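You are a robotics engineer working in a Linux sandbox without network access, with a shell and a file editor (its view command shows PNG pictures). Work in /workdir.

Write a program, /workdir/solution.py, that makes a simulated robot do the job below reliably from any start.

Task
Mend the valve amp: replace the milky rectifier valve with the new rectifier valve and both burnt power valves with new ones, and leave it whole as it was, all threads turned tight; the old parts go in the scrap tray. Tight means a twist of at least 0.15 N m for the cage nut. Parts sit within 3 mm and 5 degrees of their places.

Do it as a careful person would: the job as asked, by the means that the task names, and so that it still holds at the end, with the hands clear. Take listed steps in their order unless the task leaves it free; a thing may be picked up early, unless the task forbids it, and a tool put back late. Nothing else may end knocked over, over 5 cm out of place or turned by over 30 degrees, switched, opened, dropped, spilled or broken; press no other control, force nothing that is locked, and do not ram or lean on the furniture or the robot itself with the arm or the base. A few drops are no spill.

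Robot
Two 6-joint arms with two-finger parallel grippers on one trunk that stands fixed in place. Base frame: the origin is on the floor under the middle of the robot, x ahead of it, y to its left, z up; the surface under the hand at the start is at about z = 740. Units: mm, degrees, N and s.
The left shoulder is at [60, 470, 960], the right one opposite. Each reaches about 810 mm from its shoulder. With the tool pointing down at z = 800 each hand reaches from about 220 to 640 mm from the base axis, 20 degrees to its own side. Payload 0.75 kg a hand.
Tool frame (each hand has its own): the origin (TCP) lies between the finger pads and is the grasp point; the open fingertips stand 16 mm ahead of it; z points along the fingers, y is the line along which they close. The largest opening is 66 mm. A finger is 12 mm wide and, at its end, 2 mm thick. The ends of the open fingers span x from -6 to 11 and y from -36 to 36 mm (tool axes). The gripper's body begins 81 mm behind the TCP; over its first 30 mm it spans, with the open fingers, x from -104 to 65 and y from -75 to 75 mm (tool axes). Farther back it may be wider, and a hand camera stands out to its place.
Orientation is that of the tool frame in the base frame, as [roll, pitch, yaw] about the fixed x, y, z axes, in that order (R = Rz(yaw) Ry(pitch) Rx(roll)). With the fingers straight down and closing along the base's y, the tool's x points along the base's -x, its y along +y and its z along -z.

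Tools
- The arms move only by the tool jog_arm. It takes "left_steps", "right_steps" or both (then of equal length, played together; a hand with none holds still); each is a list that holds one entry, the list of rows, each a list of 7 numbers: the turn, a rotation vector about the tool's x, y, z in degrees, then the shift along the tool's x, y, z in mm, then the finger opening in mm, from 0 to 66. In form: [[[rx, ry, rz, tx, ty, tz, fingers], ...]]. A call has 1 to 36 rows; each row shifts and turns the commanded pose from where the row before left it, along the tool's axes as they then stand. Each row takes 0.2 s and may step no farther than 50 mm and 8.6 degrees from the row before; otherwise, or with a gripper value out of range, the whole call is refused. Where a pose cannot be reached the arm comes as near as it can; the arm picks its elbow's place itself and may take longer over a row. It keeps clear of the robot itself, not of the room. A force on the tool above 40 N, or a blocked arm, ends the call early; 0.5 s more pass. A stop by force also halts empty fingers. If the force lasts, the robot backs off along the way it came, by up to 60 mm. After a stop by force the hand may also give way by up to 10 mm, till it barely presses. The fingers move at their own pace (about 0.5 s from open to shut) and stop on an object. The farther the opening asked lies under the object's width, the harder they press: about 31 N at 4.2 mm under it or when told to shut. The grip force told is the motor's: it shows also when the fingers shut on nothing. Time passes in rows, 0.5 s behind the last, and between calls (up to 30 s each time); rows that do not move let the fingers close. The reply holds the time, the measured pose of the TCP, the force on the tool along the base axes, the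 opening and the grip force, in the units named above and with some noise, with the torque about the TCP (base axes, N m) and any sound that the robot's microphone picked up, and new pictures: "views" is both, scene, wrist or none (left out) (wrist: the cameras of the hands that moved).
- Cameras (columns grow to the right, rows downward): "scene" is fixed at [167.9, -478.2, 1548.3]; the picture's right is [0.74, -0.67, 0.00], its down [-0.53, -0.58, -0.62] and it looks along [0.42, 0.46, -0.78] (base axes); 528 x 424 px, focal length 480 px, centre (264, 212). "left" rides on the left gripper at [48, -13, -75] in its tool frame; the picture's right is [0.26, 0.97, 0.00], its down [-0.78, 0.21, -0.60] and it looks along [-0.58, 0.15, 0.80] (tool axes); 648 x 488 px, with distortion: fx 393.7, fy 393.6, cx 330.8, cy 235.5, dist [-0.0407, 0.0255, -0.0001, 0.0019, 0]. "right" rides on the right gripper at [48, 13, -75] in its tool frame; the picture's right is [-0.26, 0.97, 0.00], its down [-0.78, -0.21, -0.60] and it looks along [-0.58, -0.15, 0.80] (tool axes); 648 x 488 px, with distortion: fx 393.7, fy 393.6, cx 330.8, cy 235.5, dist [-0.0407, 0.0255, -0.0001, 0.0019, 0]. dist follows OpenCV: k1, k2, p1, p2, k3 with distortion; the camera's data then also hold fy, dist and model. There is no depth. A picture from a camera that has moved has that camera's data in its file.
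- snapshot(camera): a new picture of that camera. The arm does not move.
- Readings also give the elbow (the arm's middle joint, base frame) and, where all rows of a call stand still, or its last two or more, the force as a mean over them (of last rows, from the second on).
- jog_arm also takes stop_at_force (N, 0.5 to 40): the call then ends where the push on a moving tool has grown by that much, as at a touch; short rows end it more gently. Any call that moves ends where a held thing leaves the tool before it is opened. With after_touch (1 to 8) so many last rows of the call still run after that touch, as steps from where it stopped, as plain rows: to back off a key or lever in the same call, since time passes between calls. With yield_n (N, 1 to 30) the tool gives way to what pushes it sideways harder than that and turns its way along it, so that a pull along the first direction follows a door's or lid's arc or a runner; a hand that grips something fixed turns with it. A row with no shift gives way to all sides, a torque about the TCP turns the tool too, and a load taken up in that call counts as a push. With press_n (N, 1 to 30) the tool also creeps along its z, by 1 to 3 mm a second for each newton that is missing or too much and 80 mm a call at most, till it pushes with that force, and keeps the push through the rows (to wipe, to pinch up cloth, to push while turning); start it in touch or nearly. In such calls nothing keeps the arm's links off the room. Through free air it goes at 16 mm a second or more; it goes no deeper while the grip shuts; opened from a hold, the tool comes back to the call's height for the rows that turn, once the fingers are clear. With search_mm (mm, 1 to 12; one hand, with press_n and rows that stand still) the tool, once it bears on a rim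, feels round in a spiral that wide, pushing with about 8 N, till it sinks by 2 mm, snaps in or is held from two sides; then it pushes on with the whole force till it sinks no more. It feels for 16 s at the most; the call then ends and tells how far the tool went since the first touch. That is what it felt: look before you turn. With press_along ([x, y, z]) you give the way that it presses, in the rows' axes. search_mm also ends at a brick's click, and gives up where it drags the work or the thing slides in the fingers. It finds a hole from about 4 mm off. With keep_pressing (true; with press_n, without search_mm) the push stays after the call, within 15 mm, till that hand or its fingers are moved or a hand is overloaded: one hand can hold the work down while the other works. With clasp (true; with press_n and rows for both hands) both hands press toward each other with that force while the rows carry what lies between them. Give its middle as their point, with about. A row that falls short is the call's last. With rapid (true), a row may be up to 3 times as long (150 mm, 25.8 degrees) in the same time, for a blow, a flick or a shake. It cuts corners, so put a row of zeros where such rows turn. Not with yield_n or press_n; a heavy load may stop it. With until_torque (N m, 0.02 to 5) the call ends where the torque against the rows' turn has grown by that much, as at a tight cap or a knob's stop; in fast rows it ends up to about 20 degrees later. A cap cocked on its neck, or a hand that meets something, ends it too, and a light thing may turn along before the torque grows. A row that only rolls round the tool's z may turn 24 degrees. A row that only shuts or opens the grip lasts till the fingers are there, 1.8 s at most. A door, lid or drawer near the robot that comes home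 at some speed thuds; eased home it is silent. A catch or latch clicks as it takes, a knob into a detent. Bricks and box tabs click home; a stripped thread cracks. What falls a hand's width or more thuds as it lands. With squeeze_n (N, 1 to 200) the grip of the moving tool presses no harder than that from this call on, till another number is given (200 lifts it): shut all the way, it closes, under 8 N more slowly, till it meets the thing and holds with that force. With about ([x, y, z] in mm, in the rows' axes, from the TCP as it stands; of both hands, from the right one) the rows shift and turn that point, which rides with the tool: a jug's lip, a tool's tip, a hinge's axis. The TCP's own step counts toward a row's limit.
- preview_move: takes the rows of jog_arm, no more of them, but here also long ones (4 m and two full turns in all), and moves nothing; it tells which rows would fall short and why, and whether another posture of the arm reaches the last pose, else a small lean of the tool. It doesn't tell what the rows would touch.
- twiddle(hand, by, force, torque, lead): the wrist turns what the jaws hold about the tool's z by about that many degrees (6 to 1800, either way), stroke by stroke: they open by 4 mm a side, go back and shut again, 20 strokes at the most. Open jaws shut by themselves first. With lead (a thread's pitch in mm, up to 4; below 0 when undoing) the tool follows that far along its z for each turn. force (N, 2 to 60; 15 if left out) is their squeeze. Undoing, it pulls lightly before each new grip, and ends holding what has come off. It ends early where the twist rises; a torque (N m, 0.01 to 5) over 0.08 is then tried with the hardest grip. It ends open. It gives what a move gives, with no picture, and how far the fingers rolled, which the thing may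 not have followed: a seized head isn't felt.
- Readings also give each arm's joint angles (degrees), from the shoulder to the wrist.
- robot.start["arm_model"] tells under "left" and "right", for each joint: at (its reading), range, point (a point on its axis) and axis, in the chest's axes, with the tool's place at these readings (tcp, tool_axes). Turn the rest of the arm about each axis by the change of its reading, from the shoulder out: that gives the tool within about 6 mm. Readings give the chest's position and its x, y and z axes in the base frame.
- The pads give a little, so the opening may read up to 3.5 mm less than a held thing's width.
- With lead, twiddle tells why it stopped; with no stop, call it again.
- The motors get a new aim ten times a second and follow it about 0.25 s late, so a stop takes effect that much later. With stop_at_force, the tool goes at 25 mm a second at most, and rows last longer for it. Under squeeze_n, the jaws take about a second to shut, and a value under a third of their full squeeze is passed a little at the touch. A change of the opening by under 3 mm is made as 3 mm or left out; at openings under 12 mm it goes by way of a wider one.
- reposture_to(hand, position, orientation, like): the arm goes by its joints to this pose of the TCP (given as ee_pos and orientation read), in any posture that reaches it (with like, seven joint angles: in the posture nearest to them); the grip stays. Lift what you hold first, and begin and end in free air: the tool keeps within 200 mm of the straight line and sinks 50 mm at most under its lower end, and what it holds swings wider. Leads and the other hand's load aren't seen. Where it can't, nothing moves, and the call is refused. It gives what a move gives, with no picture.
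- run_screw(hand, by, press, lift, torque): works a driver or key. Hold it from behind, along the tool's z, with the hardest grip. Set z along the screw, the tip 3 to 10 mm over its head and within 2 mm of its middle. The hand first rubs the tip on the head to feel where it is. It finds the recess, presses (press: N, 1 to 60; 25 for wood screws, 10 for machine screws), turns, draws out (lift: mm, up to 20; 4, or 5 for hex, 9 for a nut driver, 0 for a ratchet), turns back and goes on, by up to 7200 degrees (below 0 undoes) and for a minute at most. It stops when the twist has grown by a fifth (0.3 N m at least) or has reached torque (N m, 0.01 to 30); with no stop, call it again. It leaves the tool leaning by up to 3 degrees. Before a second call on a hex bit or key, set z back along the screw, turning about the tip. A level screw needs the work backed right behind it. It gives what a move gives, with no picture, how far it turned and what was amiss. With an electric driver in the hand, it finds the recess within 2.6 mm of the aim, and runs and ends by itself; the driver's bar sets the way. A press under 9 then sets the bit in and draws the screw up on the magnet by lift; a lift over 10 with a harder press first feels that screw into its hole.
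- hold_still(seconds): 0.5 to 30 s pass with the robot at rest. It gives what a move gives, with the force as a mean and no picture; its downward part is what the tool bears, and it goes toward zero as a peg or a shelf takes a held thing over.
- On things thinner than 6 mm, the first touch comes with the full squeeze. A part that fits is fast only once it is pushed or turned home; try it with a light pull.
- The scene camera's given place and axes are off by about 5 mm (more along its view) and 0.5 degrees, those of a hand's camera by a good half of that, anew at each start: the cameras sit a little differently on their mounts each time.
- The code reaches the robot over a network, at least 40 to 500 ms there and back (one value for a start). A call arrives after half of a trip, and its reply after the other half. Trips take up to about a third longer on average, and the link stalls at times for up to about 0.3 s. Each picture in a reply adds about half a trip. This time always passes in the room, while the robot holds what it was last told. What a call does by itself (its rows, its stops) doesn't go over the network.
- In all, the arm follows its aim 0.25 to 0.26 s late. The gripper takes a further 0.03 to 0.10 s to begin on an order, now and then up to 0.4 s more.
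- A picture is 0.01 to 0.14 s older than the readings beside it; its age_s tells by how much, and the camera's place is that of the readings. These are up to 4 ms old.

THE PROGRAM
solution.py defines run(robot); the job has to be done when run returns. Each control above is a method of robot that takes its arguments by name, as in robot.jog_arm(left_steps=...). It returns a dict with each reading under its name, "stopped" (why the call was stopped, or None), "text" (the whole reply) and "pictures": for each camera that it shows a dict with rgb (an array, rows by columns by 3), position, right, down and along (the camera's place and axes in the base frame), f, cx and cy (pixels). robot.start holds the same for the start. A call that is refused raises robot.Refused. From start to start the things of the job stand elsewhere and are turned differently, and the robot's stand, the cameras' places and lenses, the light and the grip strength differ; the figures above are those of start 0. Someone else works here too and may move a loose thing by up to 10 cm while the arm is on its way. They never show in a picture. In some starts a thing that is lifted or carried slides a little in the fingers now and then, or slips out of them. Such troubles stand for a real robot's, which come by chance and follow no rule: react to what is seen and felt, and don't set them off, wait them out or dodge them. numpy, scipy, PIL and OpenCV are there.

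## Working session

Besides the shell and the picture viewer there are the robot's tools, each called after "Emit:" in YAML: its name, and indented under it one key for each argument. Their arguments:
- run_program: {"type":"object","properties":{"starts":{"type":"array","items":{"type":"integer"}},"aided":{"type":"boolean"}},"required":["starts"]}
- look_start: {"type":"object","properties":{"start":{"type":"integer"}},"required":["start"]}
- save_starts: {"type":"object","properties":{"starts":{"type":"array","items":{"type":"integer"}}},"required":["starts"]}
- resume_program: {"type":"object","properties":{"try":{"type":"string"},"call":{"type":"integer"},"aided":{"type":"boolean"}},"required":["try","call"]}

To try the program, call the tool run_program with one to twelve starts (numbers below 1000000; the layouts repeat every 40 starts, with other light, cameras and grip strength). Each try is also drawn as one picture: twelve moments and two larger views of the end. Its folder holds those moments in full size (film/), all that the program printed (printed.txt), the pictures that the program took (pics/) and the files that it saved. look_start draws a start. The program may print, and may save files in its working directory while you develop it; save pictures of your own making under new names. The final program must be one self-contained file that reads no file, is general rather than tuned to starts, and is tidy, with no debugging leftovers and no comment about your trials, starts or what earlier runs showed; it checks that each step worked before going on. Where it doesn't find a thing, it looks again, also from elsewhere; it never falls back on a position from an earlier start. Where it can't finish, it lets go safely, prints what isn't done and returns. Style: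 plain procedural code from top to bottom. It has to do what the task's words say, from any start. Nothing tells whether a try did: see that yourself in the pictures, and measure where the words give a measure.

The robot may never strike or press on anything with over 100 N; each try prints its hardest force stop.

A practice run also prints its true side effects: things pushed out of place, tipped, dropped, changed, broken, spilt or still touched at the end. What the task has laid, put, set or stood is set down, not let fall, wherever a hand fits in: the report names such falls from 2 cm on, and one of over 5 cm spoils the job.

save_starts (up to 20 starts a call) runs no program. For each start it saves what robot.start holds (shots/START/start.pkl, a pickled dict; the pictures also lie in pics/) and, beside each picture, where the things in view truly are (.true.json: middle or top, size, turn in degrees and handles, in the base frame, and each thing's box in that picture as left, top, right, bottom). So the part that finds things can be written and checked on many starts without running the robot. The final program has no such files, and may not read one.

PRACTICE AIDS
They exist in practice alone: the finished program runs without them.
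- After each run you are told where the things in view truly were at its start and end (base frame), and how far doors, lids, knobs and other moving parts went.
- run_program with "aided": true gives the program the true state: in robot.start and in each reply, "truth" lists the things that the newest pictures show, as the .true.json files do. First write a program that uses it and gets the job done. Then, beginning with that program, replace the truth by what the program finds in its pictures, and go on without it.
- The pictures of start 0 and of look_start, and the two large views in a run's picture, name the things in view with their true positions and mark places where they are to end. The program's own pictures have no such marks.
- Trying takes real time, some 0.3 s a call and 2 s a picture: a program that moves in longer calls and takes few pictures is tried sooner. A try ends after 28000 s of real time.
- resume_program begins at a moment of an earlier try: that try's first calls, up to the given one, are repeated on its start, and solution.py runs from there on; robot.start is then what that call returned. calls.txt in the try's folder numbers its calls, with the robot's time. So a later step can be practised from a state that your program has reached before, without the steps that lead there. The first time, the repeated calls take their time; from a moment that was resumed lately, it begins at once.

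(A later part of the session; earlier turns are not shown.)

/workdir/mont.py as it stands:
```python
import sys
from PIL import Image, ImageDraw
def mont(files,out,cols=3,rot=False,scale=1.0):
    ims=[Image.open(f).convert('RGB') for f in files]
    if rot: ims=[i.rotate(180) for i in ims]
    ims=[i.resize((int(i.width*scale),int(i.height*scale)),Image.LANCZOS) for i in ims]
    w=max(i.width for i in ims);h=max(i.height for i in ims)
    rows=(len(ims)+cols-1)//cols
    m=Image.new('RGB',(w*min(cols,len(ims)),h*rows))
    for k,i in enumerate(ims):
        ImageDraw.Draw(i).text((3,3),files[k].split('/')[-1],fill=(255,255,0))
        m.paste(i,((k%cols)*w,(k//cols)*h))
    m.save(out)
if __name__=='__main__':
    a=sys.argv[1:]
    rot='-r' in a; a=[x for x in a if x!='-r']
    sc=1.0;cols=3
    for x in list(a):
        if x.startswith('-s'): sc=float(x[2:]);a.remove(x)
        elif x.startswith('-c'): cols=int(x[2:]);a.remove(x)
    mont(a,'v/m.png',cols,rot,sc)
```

```bash
cd /workdir
cat > f.sh <<'E'
#!/bin/sh
# usage: f.sh run_start [calls...] [run_start calls...]  -> montage of fit overlays
f=""; for c in "$@"; do case $c in *_*) d=runs/$(printf %03d ${c%_*})_start${c#*_};; *) f="$f $(ls $d/fit_$(printf %03d $c)_*.jpg)";; esac; done
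python3 mont.py -c3 $f
E
grep -h LOOK runs/020_start2/trace.txt | cut -c1-150 | sed 's/  */ /g'; ./f.sh 20_2 13 104 295 297 20_3 203 322
```

```text
[6 15s] LOOK find ok amp 0.68/90 l[11.7 1.4 -1. 0.3 -0.9 -0.3] tray 0.77/105 d[ 33.6 -16.5 0. 0. 0. 0.5] 1.4s
[8 20s] LOOK find ok amp 0.85/126 r[-0.1 0.4 0.3 0.1 -0.4 0.2] holder 0.94/87 d[-14.7 6.4 0. 0. 0. 4.6] 1.4s
[11 29s] LOOK sight ok amp 0.67/219 r[-0.7 -0.8 -2.2 -0.1 0.3 0.2] 1.8s
[13 32s] LOOK sight FAILED amp 0.60/170 r[-0.9 -0.4 0.7 -0.1 -0. -0.1] 1.4s
[16 40s] LOOK find ok amp 0.91/286 r[-0. 0.3 1.8 0. 0.2 -0.1] amp 0.91/286 d[ 1.1 -0.9 0. 0. 0. -0.2] 1.3s
[18 45s] LOOK sight ok amp 0.72/240 r[ 0. -1. -1.6 -0. -0.1 0.2] 1.4s
[20 48s] LOOK sight ok amp 0.64/196 r[-0.3 -0.3 0.4 -0.2 0. 0. ] 1.4s
[70 258s] LOOK set_aside ok amp 0.88/72 r[ 1.7 -0.7 1.4 0.1 0.1 -0.2] nut 0.93/78 d[ 0.2 0.8 0.9 0.1 -0.1 -0. ] 1.1s
[77 270s] LOOK sight ok amp 0.93/155 r[-0.9 0. -0. -0. 0.1 -0.2] nut 0.96/52 d[ 0.5 -0.4 0. 0. 0. -0. ] 1.3s
[79 274s] LOOK sight ok amp 0.67/122 r[-1.3 0.6 -1.4 -0.4 -0.2 -0.4] 1.3s
[81 277s] LOOK sight ok amp 0.70/93 r[-0.5 -0.3 1.5 -0. -0.1 0.1] 1.3s
[96 309s] LOOK set_aside ok amp 0.91/54 r[ 0.8 -0.1 1.3 0.1 0.2 -0.3] cage 0.72/144 d[-2.5 -2.2 0.2 -0.9 1.4 0. ] 1.7s
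[104 323s] LOOK sight FAILED amp 0.96/73 r[-1. 0.1 0.7 -0. -0. 0. ] cage 0.42/89 d[ 0. 0. 0. 0. 0. -0.] 1.4s
[106 329s] LOOK find ok amp 0.89/156 r[-0.5 0.9 0.4 0.1 0.1 -0.1] cage 0.93/172 d[ 2.2 -0.8 0. 0. 0. 0.1] 1.2s
[109 339s] LOOK sight ok amp 0.78/245 l[-6.1 0.8 8.7 0.1 0.3 0.4] 1.4s
[112 343s] LOOK sight ok amp 0.66/204 l[ 0.1 0. 0.2 0. -0.2 -0. ] 1.5s
[125 372s] LOOK scrap ok amp 1.00/33 l[-4.3 2.7 -0.4 -0.7 -0.4 0. ] tray 1.00/108 d[ 4.1 -5.5 0. 0. 0. -0.1] old0 0.57/144 d[-2.8 2.3 -0.3 2
[135 389s] LOOK scrap ok amp 0.96/27 l[-0.3 1.7 -0.4 -0. -0.2 0. ] tray 1.00/181 d[-0.5 0.1 0. 0. 0. -0.1] old0 0.89/98 d[-2.1 -1.5 3.6 3.
[138 399s] LOOK sight ok amp 0.73/223 l[-0.3 0.9 0.2 0.2 0.1 0.1] 1.2s
[140 402s] LOOK sight ok amp 0.64/188 l[-0.1 0.3 0.1 0. -0. -0.1] 1.1s
[151 426s] LOOK scrap ok amp 0.97/38 l[-0.1 0.9 0.4 -0.2 -0.1 -0.1] tray 1.00/95 d[ 0.5 0. 0. 0. 0. -0. ] old1 0.67/149 d[-2.9 2.5 0.9 2.
[159 441s] LOOK scrap ok amp 0.82/69 l[-0.4 1.4 -0.2 -0. 0. -0. ] tray 1.00/174 d[-0. -0. 0. 0. 0. -0.] old1 0.60/87 d[ 1. -3.2 1.9 2. 1.6
[162 451s] LOOK sight ok amp 0.93/152 l[-0.1 0.9 -0.1 0.1 -0. 0. ] 0.9s
[164 453s] LOOK sight ok amp 0.86/124 l[ 0.1 0.6 0.3 -0. 0. 0. ] 0.9s
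[175 478s] LOOK scrap ok amp 0.87/60 l[-0.6 1.6 0.2 0.2 0.3 0.1] tray 1.00/55 d[0.1 0.3 0. 0. 0. 0.3] old2 0.66/151 d[-1.5 0.9 0.6 0.2 0.2
[184 495s] LOOK scrap ok amp 0.80/129 l[-0.5 0.8 -0.2 -0.2 -0.1 -0.2] tray 1.00/145 d[-0.9 -2.3 0. 0. 0. 0.2] old2 0.67/87 d[ 1.3 -5.7 0.7 0
[186 502s] LOOK sight ok amp 0.71/216 r[-3.4 -5.5 -1.3 -0.4 -0.3 0. ] holder 0.78/24 d[ 2.7 -1.6 0. 0. 0. 0. ] 1.6s
[188 505s] LOOK sight ok amp 0.67/211 r[-0.2 -0.8 0.5 -0.3 -0.1 -0. ] holder 0.77/25 d[ 0.3 -0.3 0. 0. 0. -0.3] 1.7s
[201 535s] LOOK mate ok amp 0.72/467 r[0.4 2.2 3.1 0.5 0.1 0.1] l[-1.2 1.5 -1.6 0. -0.2 0. ] new0 0.59/300 d[-1. -0.6 0.4 0.4 0.2 -0. ] 2.9s
[205 540s] LOOK mate ok amp 0.72/467 r[-0.8 0.2 0.5 0.1 0.3 -0.1] l[-0.4 -0.1 -0.3 -0. -0.1 -0. ] new0 0.60/300 d[ 0.1 -0.1 0.3 0.1 -0.4 -0.2] 
[209 546s] LOOK mate ok amp 0.72/467 r[-0.7 -0.1 0.5 -0. 0.1 0. ] l[-0.2 -0. -0.3 -0. -0.1 0. ] new0 0.61/302 d[-0. 0. 0. 0.1 0. -0. ] 
[218 562s] LOOK fit_valve ok amp 0.74/533 r[-0.3 0.4 0.1 -0.2 -0. -0.1] l[-0.1 0.1 -0.7 -0. -0.1 0. ] new0 0.68/199 d[-0.1 -0.6 -0. 0.1 0.1 -
[220 568s] LOOK sight ok amp 0.85/256 r[-1.8 -1.7 -2.1 -0.2 -0.2 0.2] holder 0.73/50 d[2. 0.1 0. 0. 0. 0.7] 1.1s
[222 571s] LOOK sight ok amp 0.81/245 r[-0.7 -0.5 0.3 0.1 0.1 0. ] holder 0.63/78 d[ 0.5 0.3 0. 0. 0. -0.1] 1.2s
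[235 596s] LOOK mate ok amp 0.87/544 r[ 0.2 -0.1 1.5 -0.3 0.2 -0.2] l[-1.3 0.6 -1.1 0. -0.2 -0.1] new1 0.66/268 d[ 0.1 -1.1 0.2 -0.2 0.1 -0. ] 
[241 605s] LOOK mate ok amp 0.88/520 r[-0.9 0. 0.6 -0.1 0. -0.1] l[-0.6 0.2 -0.9 0. -0.1 -0. ] new1 0.64/264 d[-0. 0.1 0. 0.1 0.1 -0. ] 
[245 610s] LOOK mate ok amp 0.87/516 r[-0.7 -0.1 0.4 -0.1 0.1 -0. ] l[-0.1 0. -0.3 -0. -0. -0. ] new1 0.64/265 d[ 0.1 0.1 -0.1 -0. 0. -0. ] 
[253 623s] LOOK fit_valve ok amp 0.86/617 r[-0.4 0.5 0.4 -0.1 -0. 0. ] l[ 0. 0.2 -0.6 0. -0.1 0. ] new1 0.71/178 d[-0.4 -0.1 0.2 0.2 0.3 
[255 629s] LOOK sight ok amp 0.84/303 r[-1.2 -0.3 -0.4 0.1 -0.1 0.2] holder 0.60/74 d[4. 0.1 0. 0. 0. 0.1] 1.4s
[258 634s] LOOK sight ok amp 0.84/311 r[-0.6 -0.4 0.7 0. -0. -0. ] holder 0.57/77 d[-0.1 -0. 0. 0. 0. 0. ] 1.3s
[271 660s] LOOK mate ok amp 0.88/499 r[-0.1 0.2 1.2 -0.1 0.2 -0.1] l[-0.9 0.5 -0.9 -0. -0.2 -0. ] new2 0.68/269 d[ 0.4 -0.1 0.4 -0. -0.2 -0. ] 
[274 663s] LOOK mate ok amp 0.87/488 r[-0.7 -0.1 0.6 0. 0.1 -0. ] l[-0.2 0. -0.2 -0. -0. 0. ] new2 0.67/268 d[ 0.1 0. 0. 0. -0.1 -0. ] 
[283 677s] LOOK mate ok amp 0.86/483 r[-0.8 -0.1 0.5 -0.1 0. -0.1] l[-0.3 -0. -0.5 -0. -0. -0. ] new2 0.72/268 d[-0.3 -0.1 0.1 0.1 0.1 0. ] 
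[292 692s] LOOK fit_valve ok amp 0.86/604 r[-0.2 0.3 0.6 -0.1 -0.1 -0.1] l[ 0.1 0.1 -0. 0. -0. 0. ] new2 0.70/177 d[ 0.3 -0. 0.1 0.2 -0.2 
[295 704s] LOOK sight FAILED amp 0.93/91 r[-1. -0.5 0.8 -0.3 0.1 0.1] cage 0.38/121 d[ 0. -0. 0. 0. 0. 0.] 1.3s
[297 710s] LOOK find ok amp 0.90/156 r[ 0.1 -0.1 1.9 0.2 0.3 -0. ] cage 0.92/173 d[-0. 0.2 0. 0. 0. -0.2] 1.1s
[299 716s] LOOK sight FAILED amp 0.96/90 r[-1.2 -0.6 -0.1 -0.3 -0.2 -0. ] cage 0.42/135 d[-0. 0. 0. 0. 0. -0.] 1.4s
[301 722s] LOOK find ok amp 0.86/153 r[ 0.1 -0.2 1.4 0.2 0.2 -0.1] cage 0.93/173 d[-0. -0. 0. 0. 0. 0.] 1.1s
[303 729s] LOOK sight FAILED amp 0.91/91 r[-0.9 -0.5 -0.4 -0.3 -0.2 0. ] cage 0.40/137 d[0. 0. 0. 0. 0. 0.] 1.4s
[305 735s] LOOK find ok amp 0.89/158 r[ 0.2 -0. 1.2 0.2 0.1 -0.1] cage 0.93/173 d[-0.1 -0.1 0. 0. 0. 0. ] 1.1sls: cannot access 'runs/020_start3/fit_322_*.jpg': No such file or directory
```

View /workdir/v/m.png

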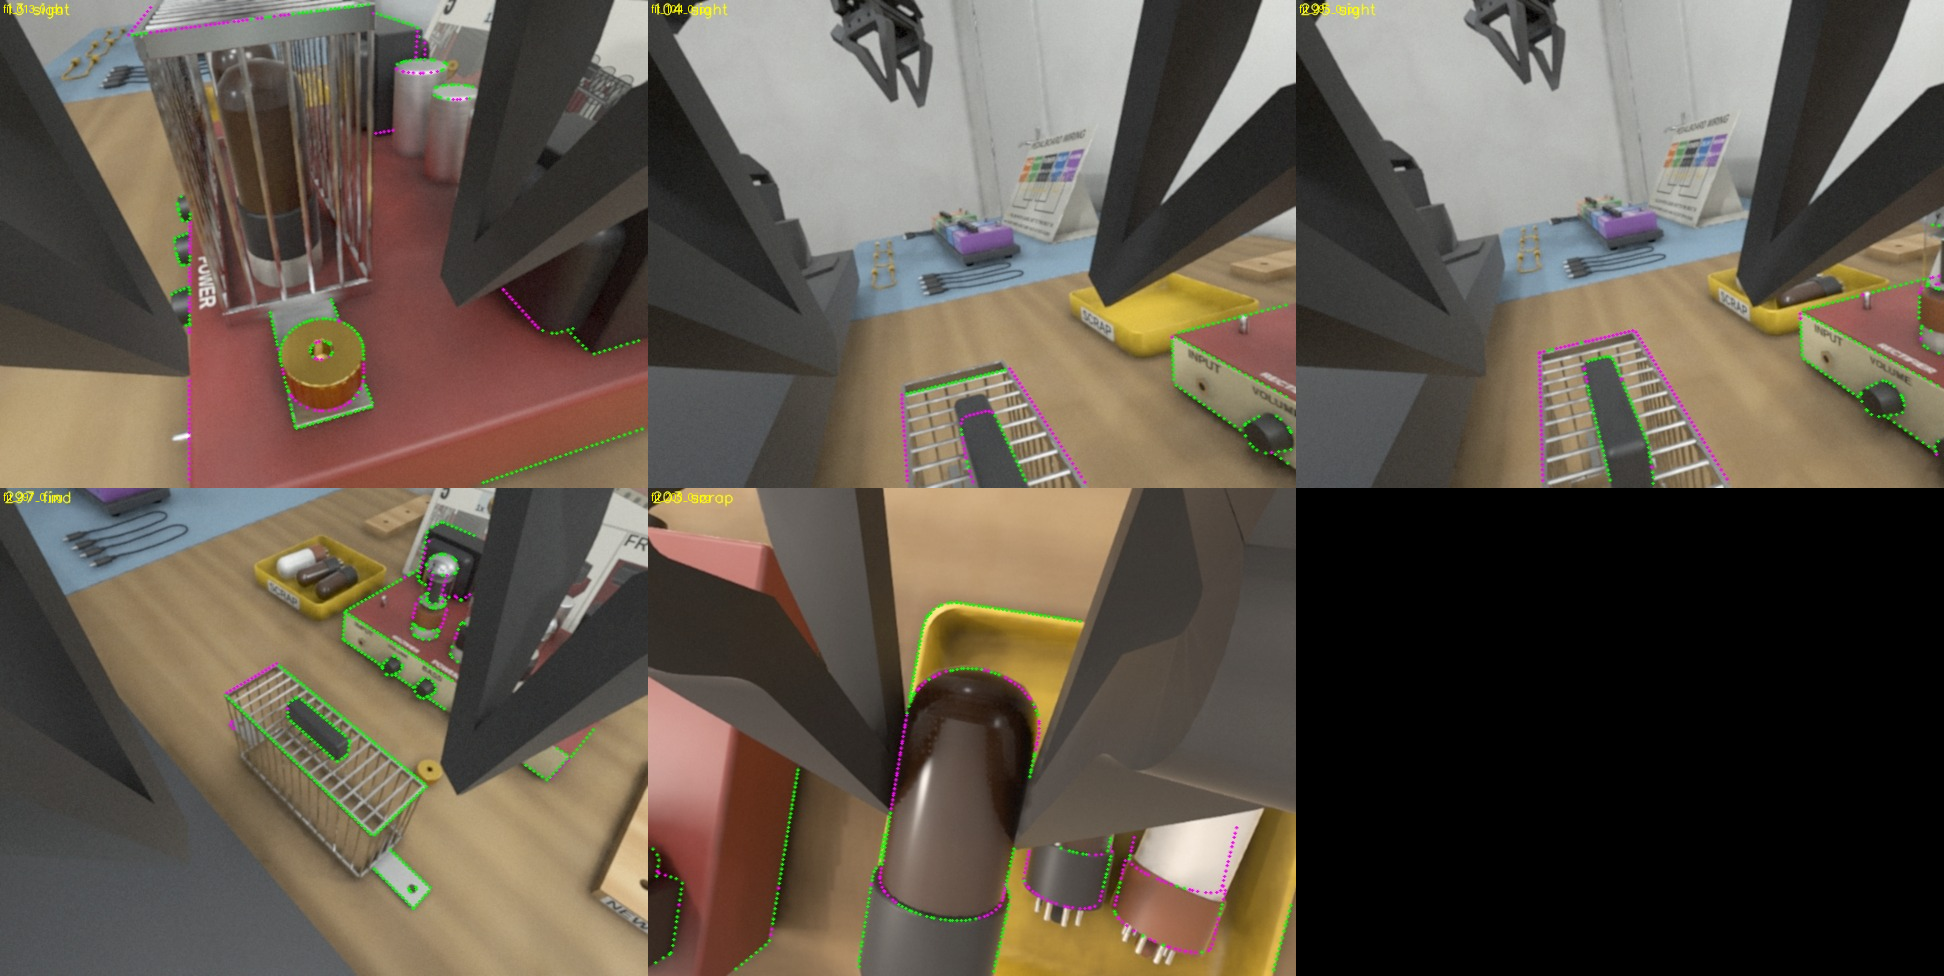

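```bash
cd /workdir && ls && wc -l src/*.py && cat solution.py && cat build.sh
```

```text
build.sh
dev
f.sh
mont.py
pics
runs
shots
solution.py
src
start0
tab.py
trace.txt
v
  102 src/a_geom.py
   91 src/b_shapes.py
  280 src/c_vision.py
  264 src/d_arm.py
  137 src/e_look.py
  225 src/f_job.py
 1099 total
import sys; sys.path.insert(0,'/workdir/dev')
import hook; from hook import say,checkpoint,rel,truth
from main import *
def run(robot):
    robot=hook.Robot(robot)
    cell=survey(robot); A=cell['amp']['pose']; R=cell['right']; L=cell['left']
    cell['stop']=lambda n: checkpoint(cell,n)
    checkpoint(cell,'survey')
    tray=cell['tray']=body(A@place(0,300,0),tray_shape(),name='tray')
    holder=cell['holder']=body(A@place(-20,-260,0),holder_shape(),name='holder')
    cell['new']=[body(place(x,0,4),valve_shape(k,True),holder,name='new valve',kind=k) for x,k in zip(SLOTS,KINDS)]
    cell['things']+=[tray,holder,*cell['new']]
    find(cell,L,tray); find(cell,R,holder); say(rel(cell,tray['pose']),rel(cell,holder['pose']))
    park(cell,L)
    take_nut_off(cell); checkpoint(cell,'nutoff')
    take_cage_off(cell); park(cell,R); checkpoint(cell,'cageoff')
    for v,o in zip(cell['old'],(37,0,-37)): scrap(cell,v,o)
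    checkpoint(cell,'oldout')
    for i,(v,y) in enumerate(zip(cell['new'],SOCKETS)): fit_valve(cell,v,y); checkpoint(cell,f'new{i}')
    park(cell,L)
    put_cage_on(cell); checkpoint(cell,'cageon')
#!/bin/sh
cd /workdir; cat src/*.py > dev/main.py
```

```bash
cd /workdir && cat src/a_geom.py src/b_shapes.py
```

```text
import cv2
import numpy as np
from scipy.spatial import ConvexHull
from scipy.spatial.transform import Rotation

# ---------------------------------------------------------------- poses (4 x 4, mm and degrees)

inv = np.linalg.inv
norm = np.linalg.norm


def place(x=0.0, y=0.0, z=0.0):
    pose = np.eye(4)
    pose[:3, 3] = x, y, z
    return pose


def turn(x=0.0, y=0.0, z=0.0):
    """The pose of a rotation vector."""
    pose = np.eye(4)
    pose[:3, :3] = cv2.Rodrigues(np.radians([x, y, z], dtype=float))[0]
    return pose


def rotvec(matrix):
    return Rotation.from_matrix(matrix[:3, :3]).as_rotvec(degrees=True)


def shifted(pose, step):
    """The pose shifted and turned by six numbers in its own axes."""
    return pose @ place(*step[:3]) @ turn(*step[3:])


def carry(pose, points):
    return np.asarray(points, float) @ pose[:3, :3].T + pose[:3, 3]


def heading(pose):
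    return np.degrees(np.arctan2(pose[1, 0], pose[0, 0]))


def lean(pose):
    return np.degrees(np.arccos(np.clip(pose[2, 2], -1, 1)))


def upright(x, y, z, yaw=0.0):
    return place(x, y, z) @ turn(z=yaw)


def up(pose, height):
    return place(z=height) @ pose


def gap_between(one, two):
    """The second pose in the axes of the first: shift and rotation vector."""
    relative = inv(one) @ two
    return np.concatenate([relative[:3, 3], rotvec(relative)])


def hand_pose(x, y, z, way=0.0, tilt=0.0):
    """Fingers down, then tilted so that they point toward the compass direction `way`."""
    return upright(x, y, z, way) @ turn(y=180 - tilt)


# ---------------------------------------------------------------- shapes: things are sets of convex parts

def part(points, look=None, opaque=True):
    """A convex part. `look` tells how it differs from its surroundings in (light, red, yellow);
    (0, 0, 0) accepts any contrast, and a part without a look is only in the way."""
    points = np.asarray(points, float)
    hull = ConvexHull(points)
    planes = hull.equations
    one, corner = np.divmod(np.arange(hull.neighbors.size), 3)
    two = hull.neighbors.ravel()
    crease = (one < two) & (norm(planes[one] - planes[two], axis=1) > 1e-6)
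    one, two, corner = one[crease], two[crease], corner[crease]
    ends = np.stack([hull.simplices[one, (corner + 1) % 3], hull.simplices[one, (corner + 2) % 3]], 1)
    return dict(points=points, ends=ends, one=planes[one], two=planes[two], look=look, opaque=opaque,
                planes=np.unique(planes.round(6), axis=0))


def box(xs, ys, zs, rounding=0.0):
    """The corner points of a box, which may have rounded edges."""
    signs = np.array([(i, j, k) for i in (-1, 1) for j in (-1, 1) for k in (-1, 1)])
    spans = np.array([xs, ys, zs], float)
    middle, half = spans.mean(1), np.ptp(spans, axis=1) / 2
    if not rounding:
        return middle + signs * half
    ways = np.array([(i, j, k) for i in (0, 1) for j in (0, 1) for k in (0, 1)][1:], float)
    ways /= norm(ways, axis=1)[:, None]
    return (middle + signs[:, None] * (half - rounding + rounding * ways)).reshape(-1, 3)


def turned(profile, x=0.0, y=0.0, sides=32):
    """The points of an upright round body, from its (height, radius) pairs."""
    angles = np.arange(sides) * 2 * np.pi / sides
    return np.array([(x + r * np.cos(a), y + r * np.sin(a), z) for z, r in profile for a in angles])


def dome(top, radius, height):
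    return [(top - height + height * np.sin(a), radius * np.cos(a)) for a in np.radians([0, 18, 36, 54, 72, 85])]



# ---------------------------------------------------------------- the things of the job and the hands

TABLE = 740.0
DECK = 54.0                       # the amp's top, over the table
SOCKETS = (57.0, 0.0, -57.0)      # along the amp, from its middle; the first takes the rectifier
SEATED = 56.0                     # a valve's foot in its socket, over the table
STUD = -124.0                     # along the amp; the cage's other tab sits on a pin opposite
SLOTS = (64.0, 0.0, -64.0)        # along the holder; the first holds the rectifier
RECTIFIER = dict(height=90.5, glass=16.1, base=17.4, mica=13.9)
POWER = dict(height=82.0, glass=14.2, base=15.8, mica=12.4)
KINDS = (RECTIFIER, POWER, POWER)

ANY, DARK, PALE, LIGHTER, DARKER = (0, 0, 0), (-1, -1, -1), (1, -2, 0), (1, 0, 0), (-1, 0, 0)
RED, BROWN, BRASS, YELLOW = (0, 3, 0), (-1, 2, -1), (0, -1, 3), (0, -2, 3)


def rod(low, high, radius, look=None, x=0.0, y=0.0):
    return part(turned([(low, radius), (high, radius)], x, y), look)


def disc(z, radius, look, x=0.0, y=0.0):
    return part(turned([(z - 0.1, radius), (z, radius)], x, y), look, opaque=False)


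def amp_shape():
    """Origin on the table under the middle socket; x points away from the front panel."""
    parts = [part(box((-44, 135.3), (-150, 150), (8.3, DECK), 2)),
             part(box((-43, 135.3), (-150, 150), (8.3, DECK), 2), RED, opaque=False),
             part(box((-43.8, -43.7), (-148.6, 148.6), (9.6, 52.8)), (1, -2, 1), opaque=False),
             part(box((-66, -44), (-126, -110), (18, 34)), opaque=False),
             part(box((86.7, 116.9), (64.3, 137.7), (DECK, 120.1), 1), DARK),
             part(box((87, 117), (-138.2, -72.3), (DECK, 109.1), 1), DARK),
             part(box((74.6, 129.4), (72, 130), (55.2, 111.8), 5.8), DARK),
             part(box((74.6, 129.4), (-130.2, -80.7), (55.2, 100.6), 5.8), DARK),
             rod(DECK, 68, 3, y=-STUD), rod(DECK, 69.5, 2.8, (0, -2, 0), y=STUD)]
    for y, z, radius in ((32, 105, 15.1), (-8.2, 101, 12.1), (-44.4, 101, 12.1)):
        parts += [rod(DECK, z, radius, None, 104.2, y), disc(z, radius, PALE, 104.2, y)]
    for y in (-40, 10, 60):
        parts.append(part(carry(place(0, y, 26.1) @ turn(y=-90), turned([(44, 10.6), (58, 8.5)])), (-1, 0, -1)))
    for y in SOCKETS:
        parts += [rod(DECK, 68.1, 16, PALE, y=y), disc(68.1, 4, DARKER, y=y)]
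    return parts


def cage_shape():
    """Origin in the middle of its underside."""
    parts = [part(box((-28, 28), (-87, 87), (0, 99))), part(box((-6.7, 6.7), (-30, 30), (100, 120), 3), DARK),
             part(box((-29.1, 29.1), (-88.1, 88.1), (100.1, 100.2)), LIGHTER, opaque=False)]
    for side in (-1, 1):
        parts += [part(box((-12, 12), (80 * side, 135 * side), (2.8, 2.9)), PALE), disc(2.9, 3.3, DARKER, y=side * STUD)]
    return parts


def nut_shape():
    """Origin in the middle of its underside."""
    return [rod(0, 6, 7), rod(6, 18, 12, BRASS), disc(18, 3.2, DARKER)]


def valve_shape(kind, new):
    """Origin at the foot of its spigot."""
    height, glass, base, mica = kind.values()
    cap = dome(height, glass, 11)
    parts = [rod(0, 12, 4), rod(12, 33, base, BROWN if kind is RECTIFIER else DARK)]
    if not new:
        return parts + [part(turned([(33, glass)] + cap), PALE if kind is RECTIFIER else DARK)]
    return parts + [part(turned([(33, glass)] + cap), opaque=False), part(turned(cap), ANY),
                    rod(39.5, 40, mica, LIGHTER), rod(40.4, height - 18, 7.3, DARKER), rod(height - 18, height - 17.5, mica)]


def holder_shape():
    return [part(box((-93.8, 93.8), (-27.8, 27.8), (0, 16.2)), ANY)]


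def tray_shape():
    corners = [turned([(0, 11.7), (28.5, 11.7)], x, y, 16) for x in (-63.4, 63.4) for y in (-63.4, 63.4)]
    return [part(np.concatenate(corners), YELLOW, opaque=False)]


def hand_shape(gap, look=None):
    """In the tool's axes; only the fingers' ends can have a look."""
    parts = [part(box((-35, 17), (-75, 75), (-105, -81))), part(box((-35, 25), (-25, 25), (-220, -105))),
             part(box((-104, -50), (-22, 22), (-140, -92))), part(box((42, 66), (-26, 26), (-120, -68)), opaque=False)]
    for side in (-1, 1):
        def piece(*levels):
            return [(x, side * (gap / 2 + y), z) for z, xs, ys in levels for x in xs for y in ys]
        waist = (-30.65, (-17.4, 18.6), (4.3, 20.9))
        parts += [part(piece((16.3, (-1.2, 8.8), (0, 1.75)), waist), look),
                  part(piece((-30, *waist[1:]), (-47, (-28, 28), (5.5, 26)), (-81, (-20, 20), (6, 26))))]
    return parts
```

```bash
cd /workdir && cat src/c_vision.py
```

```text
# ---------------------------------------------------------------- fitting shapes to pictures

def body(pose, parts=(), parent=None, spread=(0,) * 6, **more):
    """Something whose pose can be fitted; with a parent, the pose is relative to that body. `spread` is
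    the doubt about it along and about its own axes or, if it is held, those of the hand."""
    return dict(pose=pose.copy(), parts=parts, parent=parent, spread=np.array(spread, float), held=False,
                step=np.zeros(6), doubt=np.zeros((6, 6)), match=0.0, seen=0, **more)


def own_pose(thing):
    step = shifted(np.eye(4), thing["step"])
    return step @ thing["pose"] if thing["held"] else thing["pose"] @ step


def world_pose(thing):
    pose = own_pose(thing)
    return pose if thing["parent"] is None else world_pose(thing["parent"]) @ pose


def camera_pose(picture):
    u, _, v = np.linalg.svd(np.column_stack([picture["right"], picture["down"], picture["along"]]))
    pose = place(*picture["position"])
    pose[:3, :3] = u @ v
    return pose


def project(picture, points):
    """Pixels of points given in the camera's axes."""
    depth = np.maximum(points[..., 2], 1.0)
    x, y = np.clip(points[..., 0] / depth, -3, 3), np.clip(points[..., 1] / depth, -3, 3)
    k1, k2, p1, p2, _ = picture.get("dist", np.zeros(5))
    r2 = x * x + y * y
    k = 1 + k1 * r2 + k2 * r2 * r2
    u = x * k + 2 * p1 * x * y + p2 * (r2 + 2 * x * x)
    v = y * k + p1 * (r2 + 2 * y * y) + 2 * p2 * x * y
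    return np.stack([picture["f"] * u + picture["cx"] - 0.5,
                     picture.get("fy", picture["f"]) * v + picture["cy"] - 0.5], -1)


def shades(picture):
    """Per pixel: lightness, redness and yellowness, then the plain colours."""
    if "shades" not in picture:
        colour = cv2.GaussianBlur(picture["rgb"].astype(np.float32), (0, 0), 0.7)
        r, g, b = np.moveaxis(colour, 2, 0)
        total = r + g + b + 40
        picture["shades"] = np.dstack([np.log(total), (r - 2 * g + b) / total, (g - b) / total]), colour
    return picture["shades"]


def hidden(shape, eye, points, margin):
    """Which of the points a convex part, grown by the margin, hides from the eye."""
    planes = shape["planes"]
    start = planes[:, :3] @ eye + planes[:, 3] - margin
    slope = (points - eye) @ planes[:, :3].T
    cross = -start / np.where(np.abs(slope) < 1e-9, 1e-9, slope)
    enter = np.where(slope < -1e-9, cross, 0).max(1)
    leave = np.where(slope < -1e-9, 1, cross).min(1)
    return enter < np.minimum(leave, 1)


def outline(shape, eye, spacing):
    """Points on a part's outline as seen from the eye, `spacing` radians apart, each with the way inward."""
    facing = [planes[:, :3] @ eye + planes[:, 3] > 0 for planes in (shape["one"], shape["two"])]
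    a, b = shape["points"][shape["ends"][facing[0] != facing[1]].T]
    pieces = np.ceil(norm(b - a, axis=1) / 0.5).astype(int)
    edge = np.repeat(np.arange(len(a)), pieces)
    share = (np.arange(len(edge)) - np.repeat(np.cumsum(pieces) - pieces, pieces) + 0.5) / pieces[edge]
    points = a[edge] + share[:, None] * (b - a)[edge]
    inward = np.cross(points - eye, (b - a)[edge])
    angle = norm(inward, axis=1) / pieces[edge] / norm(points - eye, axis=1) ** 2
    inward *= (np.sign(inward @ (shape["points"].mean(0) - eye)) / (norm(inward, axis=1) + 1e-9))[:, None]
    pick = np.diff(np.floor(np.cumsum(angle) / spacing + 0.5), prepend=0) > 0
    return points[pick], inward[pick]


def outlines(picture, camera, things, spacing=5.0, border=4):
    """For each thing, the points of its outline that the picture should show."""
    height, width = picture["rgb"].shape[:2]
    poses = [inv(world_pose(camera)) @ world_pose(thing) for thing in things]
    eyes = [inv(pose)[:3, 3] for pose in poses]
    found = []
    for thing, pose, eye in zip(things, poses, eyes):
        rims = [(shape, *outline(shape, eye, spacing / picture["f"])) for shape in thing["parts"] if shape["look"]]
        if not rims:
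            continue
        points, inward = (np.concatenate([rim[k] for rim in rims]) for k in (1, 2))
        looks = np.concatenate([np.tile(shape["look"], (len(p), 1)) for shape, p, _ in rims]).astype(np.float32)
        ahead = carry(pose, points)
        pixels = project(picture, ahead)
        keep = np.flatnonzero((ahead[:, 2] > 15) & (pixels > border).all(1)
                              & (pixels < (width - 1 - border, height - 1 - border)).all(1))
        for other, other_pose, other_eye in zip(things, poses, eyes):
            there = carry(inv(other_pose), ahead)
            for shape in other["parts"]:
                if shape["opaque"] and len(keep):
                    keep = keep[~hidden(shape, other_eye, there[keep], -0.3 if other is thing else 0.5)]
        if len(keep):
            normals = project(picture, carry(pose, points[keep] + 0.1 * inward[keep])) - pixels[keep]
            found.append(dict(picture=picture, camera=camera, thing=thing, points=points[keep], looks=looks[keep],
                              normals=normals / (norm(normals, axis=1)[:, None] + 1e-12)))
    return found


def rim_pixels(rim):
    return project(rim["picture"], carry(inv(world_pose(rim["camera"])) @ world_pose(rim["thing"]), rim["points"]))


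def contrast(looks, slopes):
    """How strongly a change of shades, going inward, fits a look: about 1 for a faint edge."""
    signed = np.einsum("...k,...k", looks, slopes)
    return np.where(looks.any(-1), signed, norm(slopes * (1, 2, 2), axis=-1)) / 0.05


def find_edges(rim, reach):
    """Looks across the outline for the edge that fits best; notes where it lies and how clear it is."""
    pixels, normals = rim_pixels(rim), rim["normals"]
    steps = np.arange(-reach - 3, reach + 4)
    line = pixels[:, None] + steps[:, None] * normals[:, None]
    along = normals[:, None, ::-1] * (1, -1)
    slopes = []
    for image in shades(rim["picture"]):
        profile = sum(cv2.remap(image, (line + k * along).astype(np.float32), None, cv2.INTER_LINEAR,
                                borderMode=cv2.BORDER_REPLICATE) for k in (-1.2, 0, 1.2)) / 3
        slopes.append((profile[:, 2:] - profile[:, :-2]) / 2)
    steps = steps[1:-1]
    strength = contrast(rim["looks"][:, None], slopes[0])
    peak = (strength >= np.roll(strength, 1, 1)) & (strength >= np.roll(strength, -1, 1)) & (np.abs(steps) <= reach)
    merit = np.sqrt(np.clip(strength, 0, 6)) * peak * np.exp(-(steps / reach) ** 2)
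    rows, best = np.arange(len(pixels)), merit.argmax(1).clip(2, len(steps) - 3)
    clear = (strength * peak)[rows, best]
    sharp = norm(slopes[1], axis=2)
    best += np.stack([sharp[rows, best + k] for k in (-1, 0, 1)]).argmax(0) - 1
    before, here, after = (sharp[rows, best + k] for k in (-1, 0, 1))
    offset = steps[best] + np.clip((before - after) / np.minimum(2 * (before - 2 * here + after), -1e-6), -0.6, 0.6)
    rim["edges"] = pixels + offset[:, None] * normals
    rim["clear"] = np.clip(clear * 2 - 1, 0, 1)


def misfit(rim):
    return ((rim_pixels(rim) - rim["edges"]) * rim["normals"]).sum(1)


def moving_parts(views):
    """The (body, axis) pairs that a fit may change."""
    bodies = {}
    for _, camera, things in views:
        for thing in (camera, *things):
            while thing is not None:
                bodies[id(thing)], thing = thing, thing["parent"]
    return [(thing, axis) for thing in bodies.values() for axis in np.flatnonzero(thing["spread"])]


def slopes_of(measure, free):
    """A measure, and its change per unit of doubt in each free axis."""
    value, columns = measure(), []
    for thing, axis in free:
        thing["step"][axis] += 0.01
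        columns.append((measure() - value) * thing["spread"][axis] / 0.01)
        thing["step"][axis] -= 0.01
    return value, np.stack(columns, -1)


def refine(views, reaches=(10, 6, 4, 3, 2), spacing=5.0):
    """Moves the bodies of the (picture, camera, things) views till their outlines lie on edges.
    Each thing is told which share of its outline matches; the number of matching points is returned."""
    free = moving_parts(views)
    rims = []
    for reach in reaches:
        rims = [rim for view in views for rim in outlines(*view, spacing)]
        if not rims:
            break
        for rim in rims:
            find_edges(rim, reach)
        clear = np.concatenate([rim["clear"] for rim in rims])
        if free:
            error, slopes = slopes_of(lambda: np.concatenate([misfit(rim) for rim in rims]), free)
            known = np.array([thing["step"][axis] / thing["spread"][axis] for thing, axis in free])
            change = np.zeros(len(free))
            for scale in reach * np.array([0.6, 0.4, 0.3, 0.25, 0.25]):
                weights = clear / (1 + ((error + slopes @ change) / scale) ** 2) ** 2 / (1 + scale) ** 2
                doubt = inv(slopes.T * weights @ slopes + np.eye(len(free)))
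                change = -doubt @ (slopes.T @ (weights * error) + known)
            for (thing, axis), amount, row in zip(free, change, doubt):
                thing["step"][axis] += amount * thing["spread"][axis]
                own = [other is thing for other, _ in free]
                thing["doubt"][axis, thing["spread"] > 0] = row[own] * thing["spread"][axis] * thing["spread"][thing["spread"] > 0]
    total = 0.0
    for thing in {id(thing): thing for view in views for thing in view[2]}.values():
        hits = [rim["clear"] * (np.abs(misfit(rim)) < 1.2) for rim in rims if rim["thing"] is thing]
        hits = np.concatenate(hits) if hits else np.zeros(0)
        thing["seen"], thing["match"] = len(hits), hits.sum() / max(len(hits), 1)
        total += hits.sum()
    return total


def gradients(picture, blur):
    key = "gradients", blur
    if key not in picture:
        image = cv2.GaussianBlur(shades(picture)[0], (0, 0), blur)
        picture[key] = np.stack(np.gradient(image, axis=(1, 0)), 2) * blur
    return picture[key]


def agreement(picture, blur, pixels, normals, looks):
    """For each set of outline pixels, how well it lies on fitting edges of the blurred picture."""
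    height, width = picture["rgb"].shape[:2]
    u, v = np.moveaxis(np.rint(pixels).astype(int), -1, 0)
    inside = (u >= 0) & (u < width) & (v >= 0) & (v < height)
    change = gradients(picture, blur)[v.clip(0, height - 1), u.clip(0, width - 1)]
    across = change[..., 0, :] * normals[..., :1] + change[..., 1, :] * normals[..., 1:]
    along = change[..., 0, :] * normals[..., 1:] - change[..., 1, :] * normals[..., :1]
    strength = contrast(looks, across) - 0.5 * np.abs(contrast(looks, along))
    return (inside * np.tanh(np.maximum(strength, 0) / 2)).sum(-1)


def search(views, tries=5):
    """Like refine, but from farther off: scatters guesses over the bodies' doubt and refines the best."""
    free = moving_parts(views)
    rims = [rim for view in views for rim in outlines(*view, 11.0)]
    if not rims:
        return refine(views)
    motions = [slopes_of(lambda: rim_pixels(rim), free) for rim in rims]
    dice = np.random.default_rng(0)
    start = np.array([thing["step"][axis] / thing["spread"][axis] for thing, axis in free])
    guesses = dice.normal(size=(5000, len(free))) - start
    for blur, kept, jitter in ((6, 150, 0.3), (6, 100, 0.15), (3, 60, 0.08), (3, 40, 0)):
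        merit = -0.5 * ((guesses + start) ** 2).sum(1)
        for rim, (pixels, slopes) in zip(rims, motions):
            merit += agreement(rim["picture"], blur, pixels + np.einsum("ijk,gk->gij", slopes, guesses),
                               rim["normals"].astype(np.float32), rim["looks"])
        guesses = guesses[np.argsort(-merit)[:kept]]
        if jitter:
            guesses = np.concatenate([guesses, (guesses + jitter * dice.normal(size=(15, *guesses.shape))).reshape(-1, len(free))])
    slopes = np.concatenate([slopes.reshape(-1, len(free)) for _, slopes in motions])
    chosen = [np.zeros(len(free))]
    for guess in guesses:
        if len(chosen) <= tries and all(np.abs(slopes @ (guess - other)).mean() > 3 for other in chosen):
            chosen.append(guess)
    results = []
    for guess in chosen:
        for (thing, axis), amount in zip(free, guess + start):
            thing["step"][axis] = amount * thing["spread"][axis]
        merit = refine(views, (10, 5, 3), 8.0)
        steps = np.array([thing["step"][axis] / thing["spread"][axis] for thing, axis in free])
        results.append((merit - 0.5 * steps @ steps, steps))
    for (thing, axis), amount in zip(free, max(results, key=lambda result: result[0])[1]):
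        thing["step"][axis] = amount * thing["spread"][axis]
    return refine(views, (4, 3, 2))


def hunt(view, thing, reach, yaws, pitch=6.0, tries=4):
    """Tries a thing at all places within reach of its pose, turned by these angles about the upright.
    The likeliest are fitted in full, and the best of those is kept."""
    picture, camera, things = view
    group = [other for other in things if thing is other or thing is other["parent"]]
    middle, to_camera = thing["pose"][:3, 3].copy(), inv(world_pose(camera))
    stance = place(*-middle) @ thing["pose"]
    side = np.arange(-reach, reach + 1, pitch)
    shifts = np.stack([*np.meshgrid(side, side), np.zeros((len(side), len(side)))], -1).reshape(-1, 3)
    merits = np.zeros((len(yaws), len(shifts)))
    blur = float(np.clip(round(0.7 * pitch * picture["f"] / norm(carry(to_camera, middle))), 2, 8))
    whole = dict(picture, cx=picture["cx"] + 1000, cy=picture["cy"] + 1000, rgb=np.empty((2500, 2500, 0)))
    for row, yaw in zip(merits, yaws):
        thing["pose"], thing["step"] = upright(*middle, yaw) @ stance, np.zeros(6)
        for rim in outlines(whole, camera, group, 2.0 + 2 * blur):
            points = carry(world_pose(rim["thing"]), rim["points"]) + shifts[:, None]
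            row += agreement(picture, blur, project(picture, carry(to_camera, points).astype(np.float32)),
                             rim["normals"].astype(np.float32), rim["looks"])
    free, results = moving_parts([view]), []
    for _ in range(tries):
        k, n = np.unravel_index(merits.argmax(), merits.shape)
        merits[np.ix_(np.abs((yaws - yaws[k] + 180) % 360 - 180) < 20, norm(shifts - shifts[n], axis=1) < 4 * pitch)] = 0
        thing["pose"] = upright(*middle + shifts[n], yaws[k]) @ stance
        for other, axis in free:
            other["step"][axis] = 0
        results.append((search([view], 3), thing["pose"], [other["step"][axis] for other, axis in free]))
    _, thing["pose"], steps = max(results, key=lambda result: result[0])
    for (other, axis), amount in zip(free, steps):
        other["step"][axis] = amount
    return refine([view], (3, 2))
```

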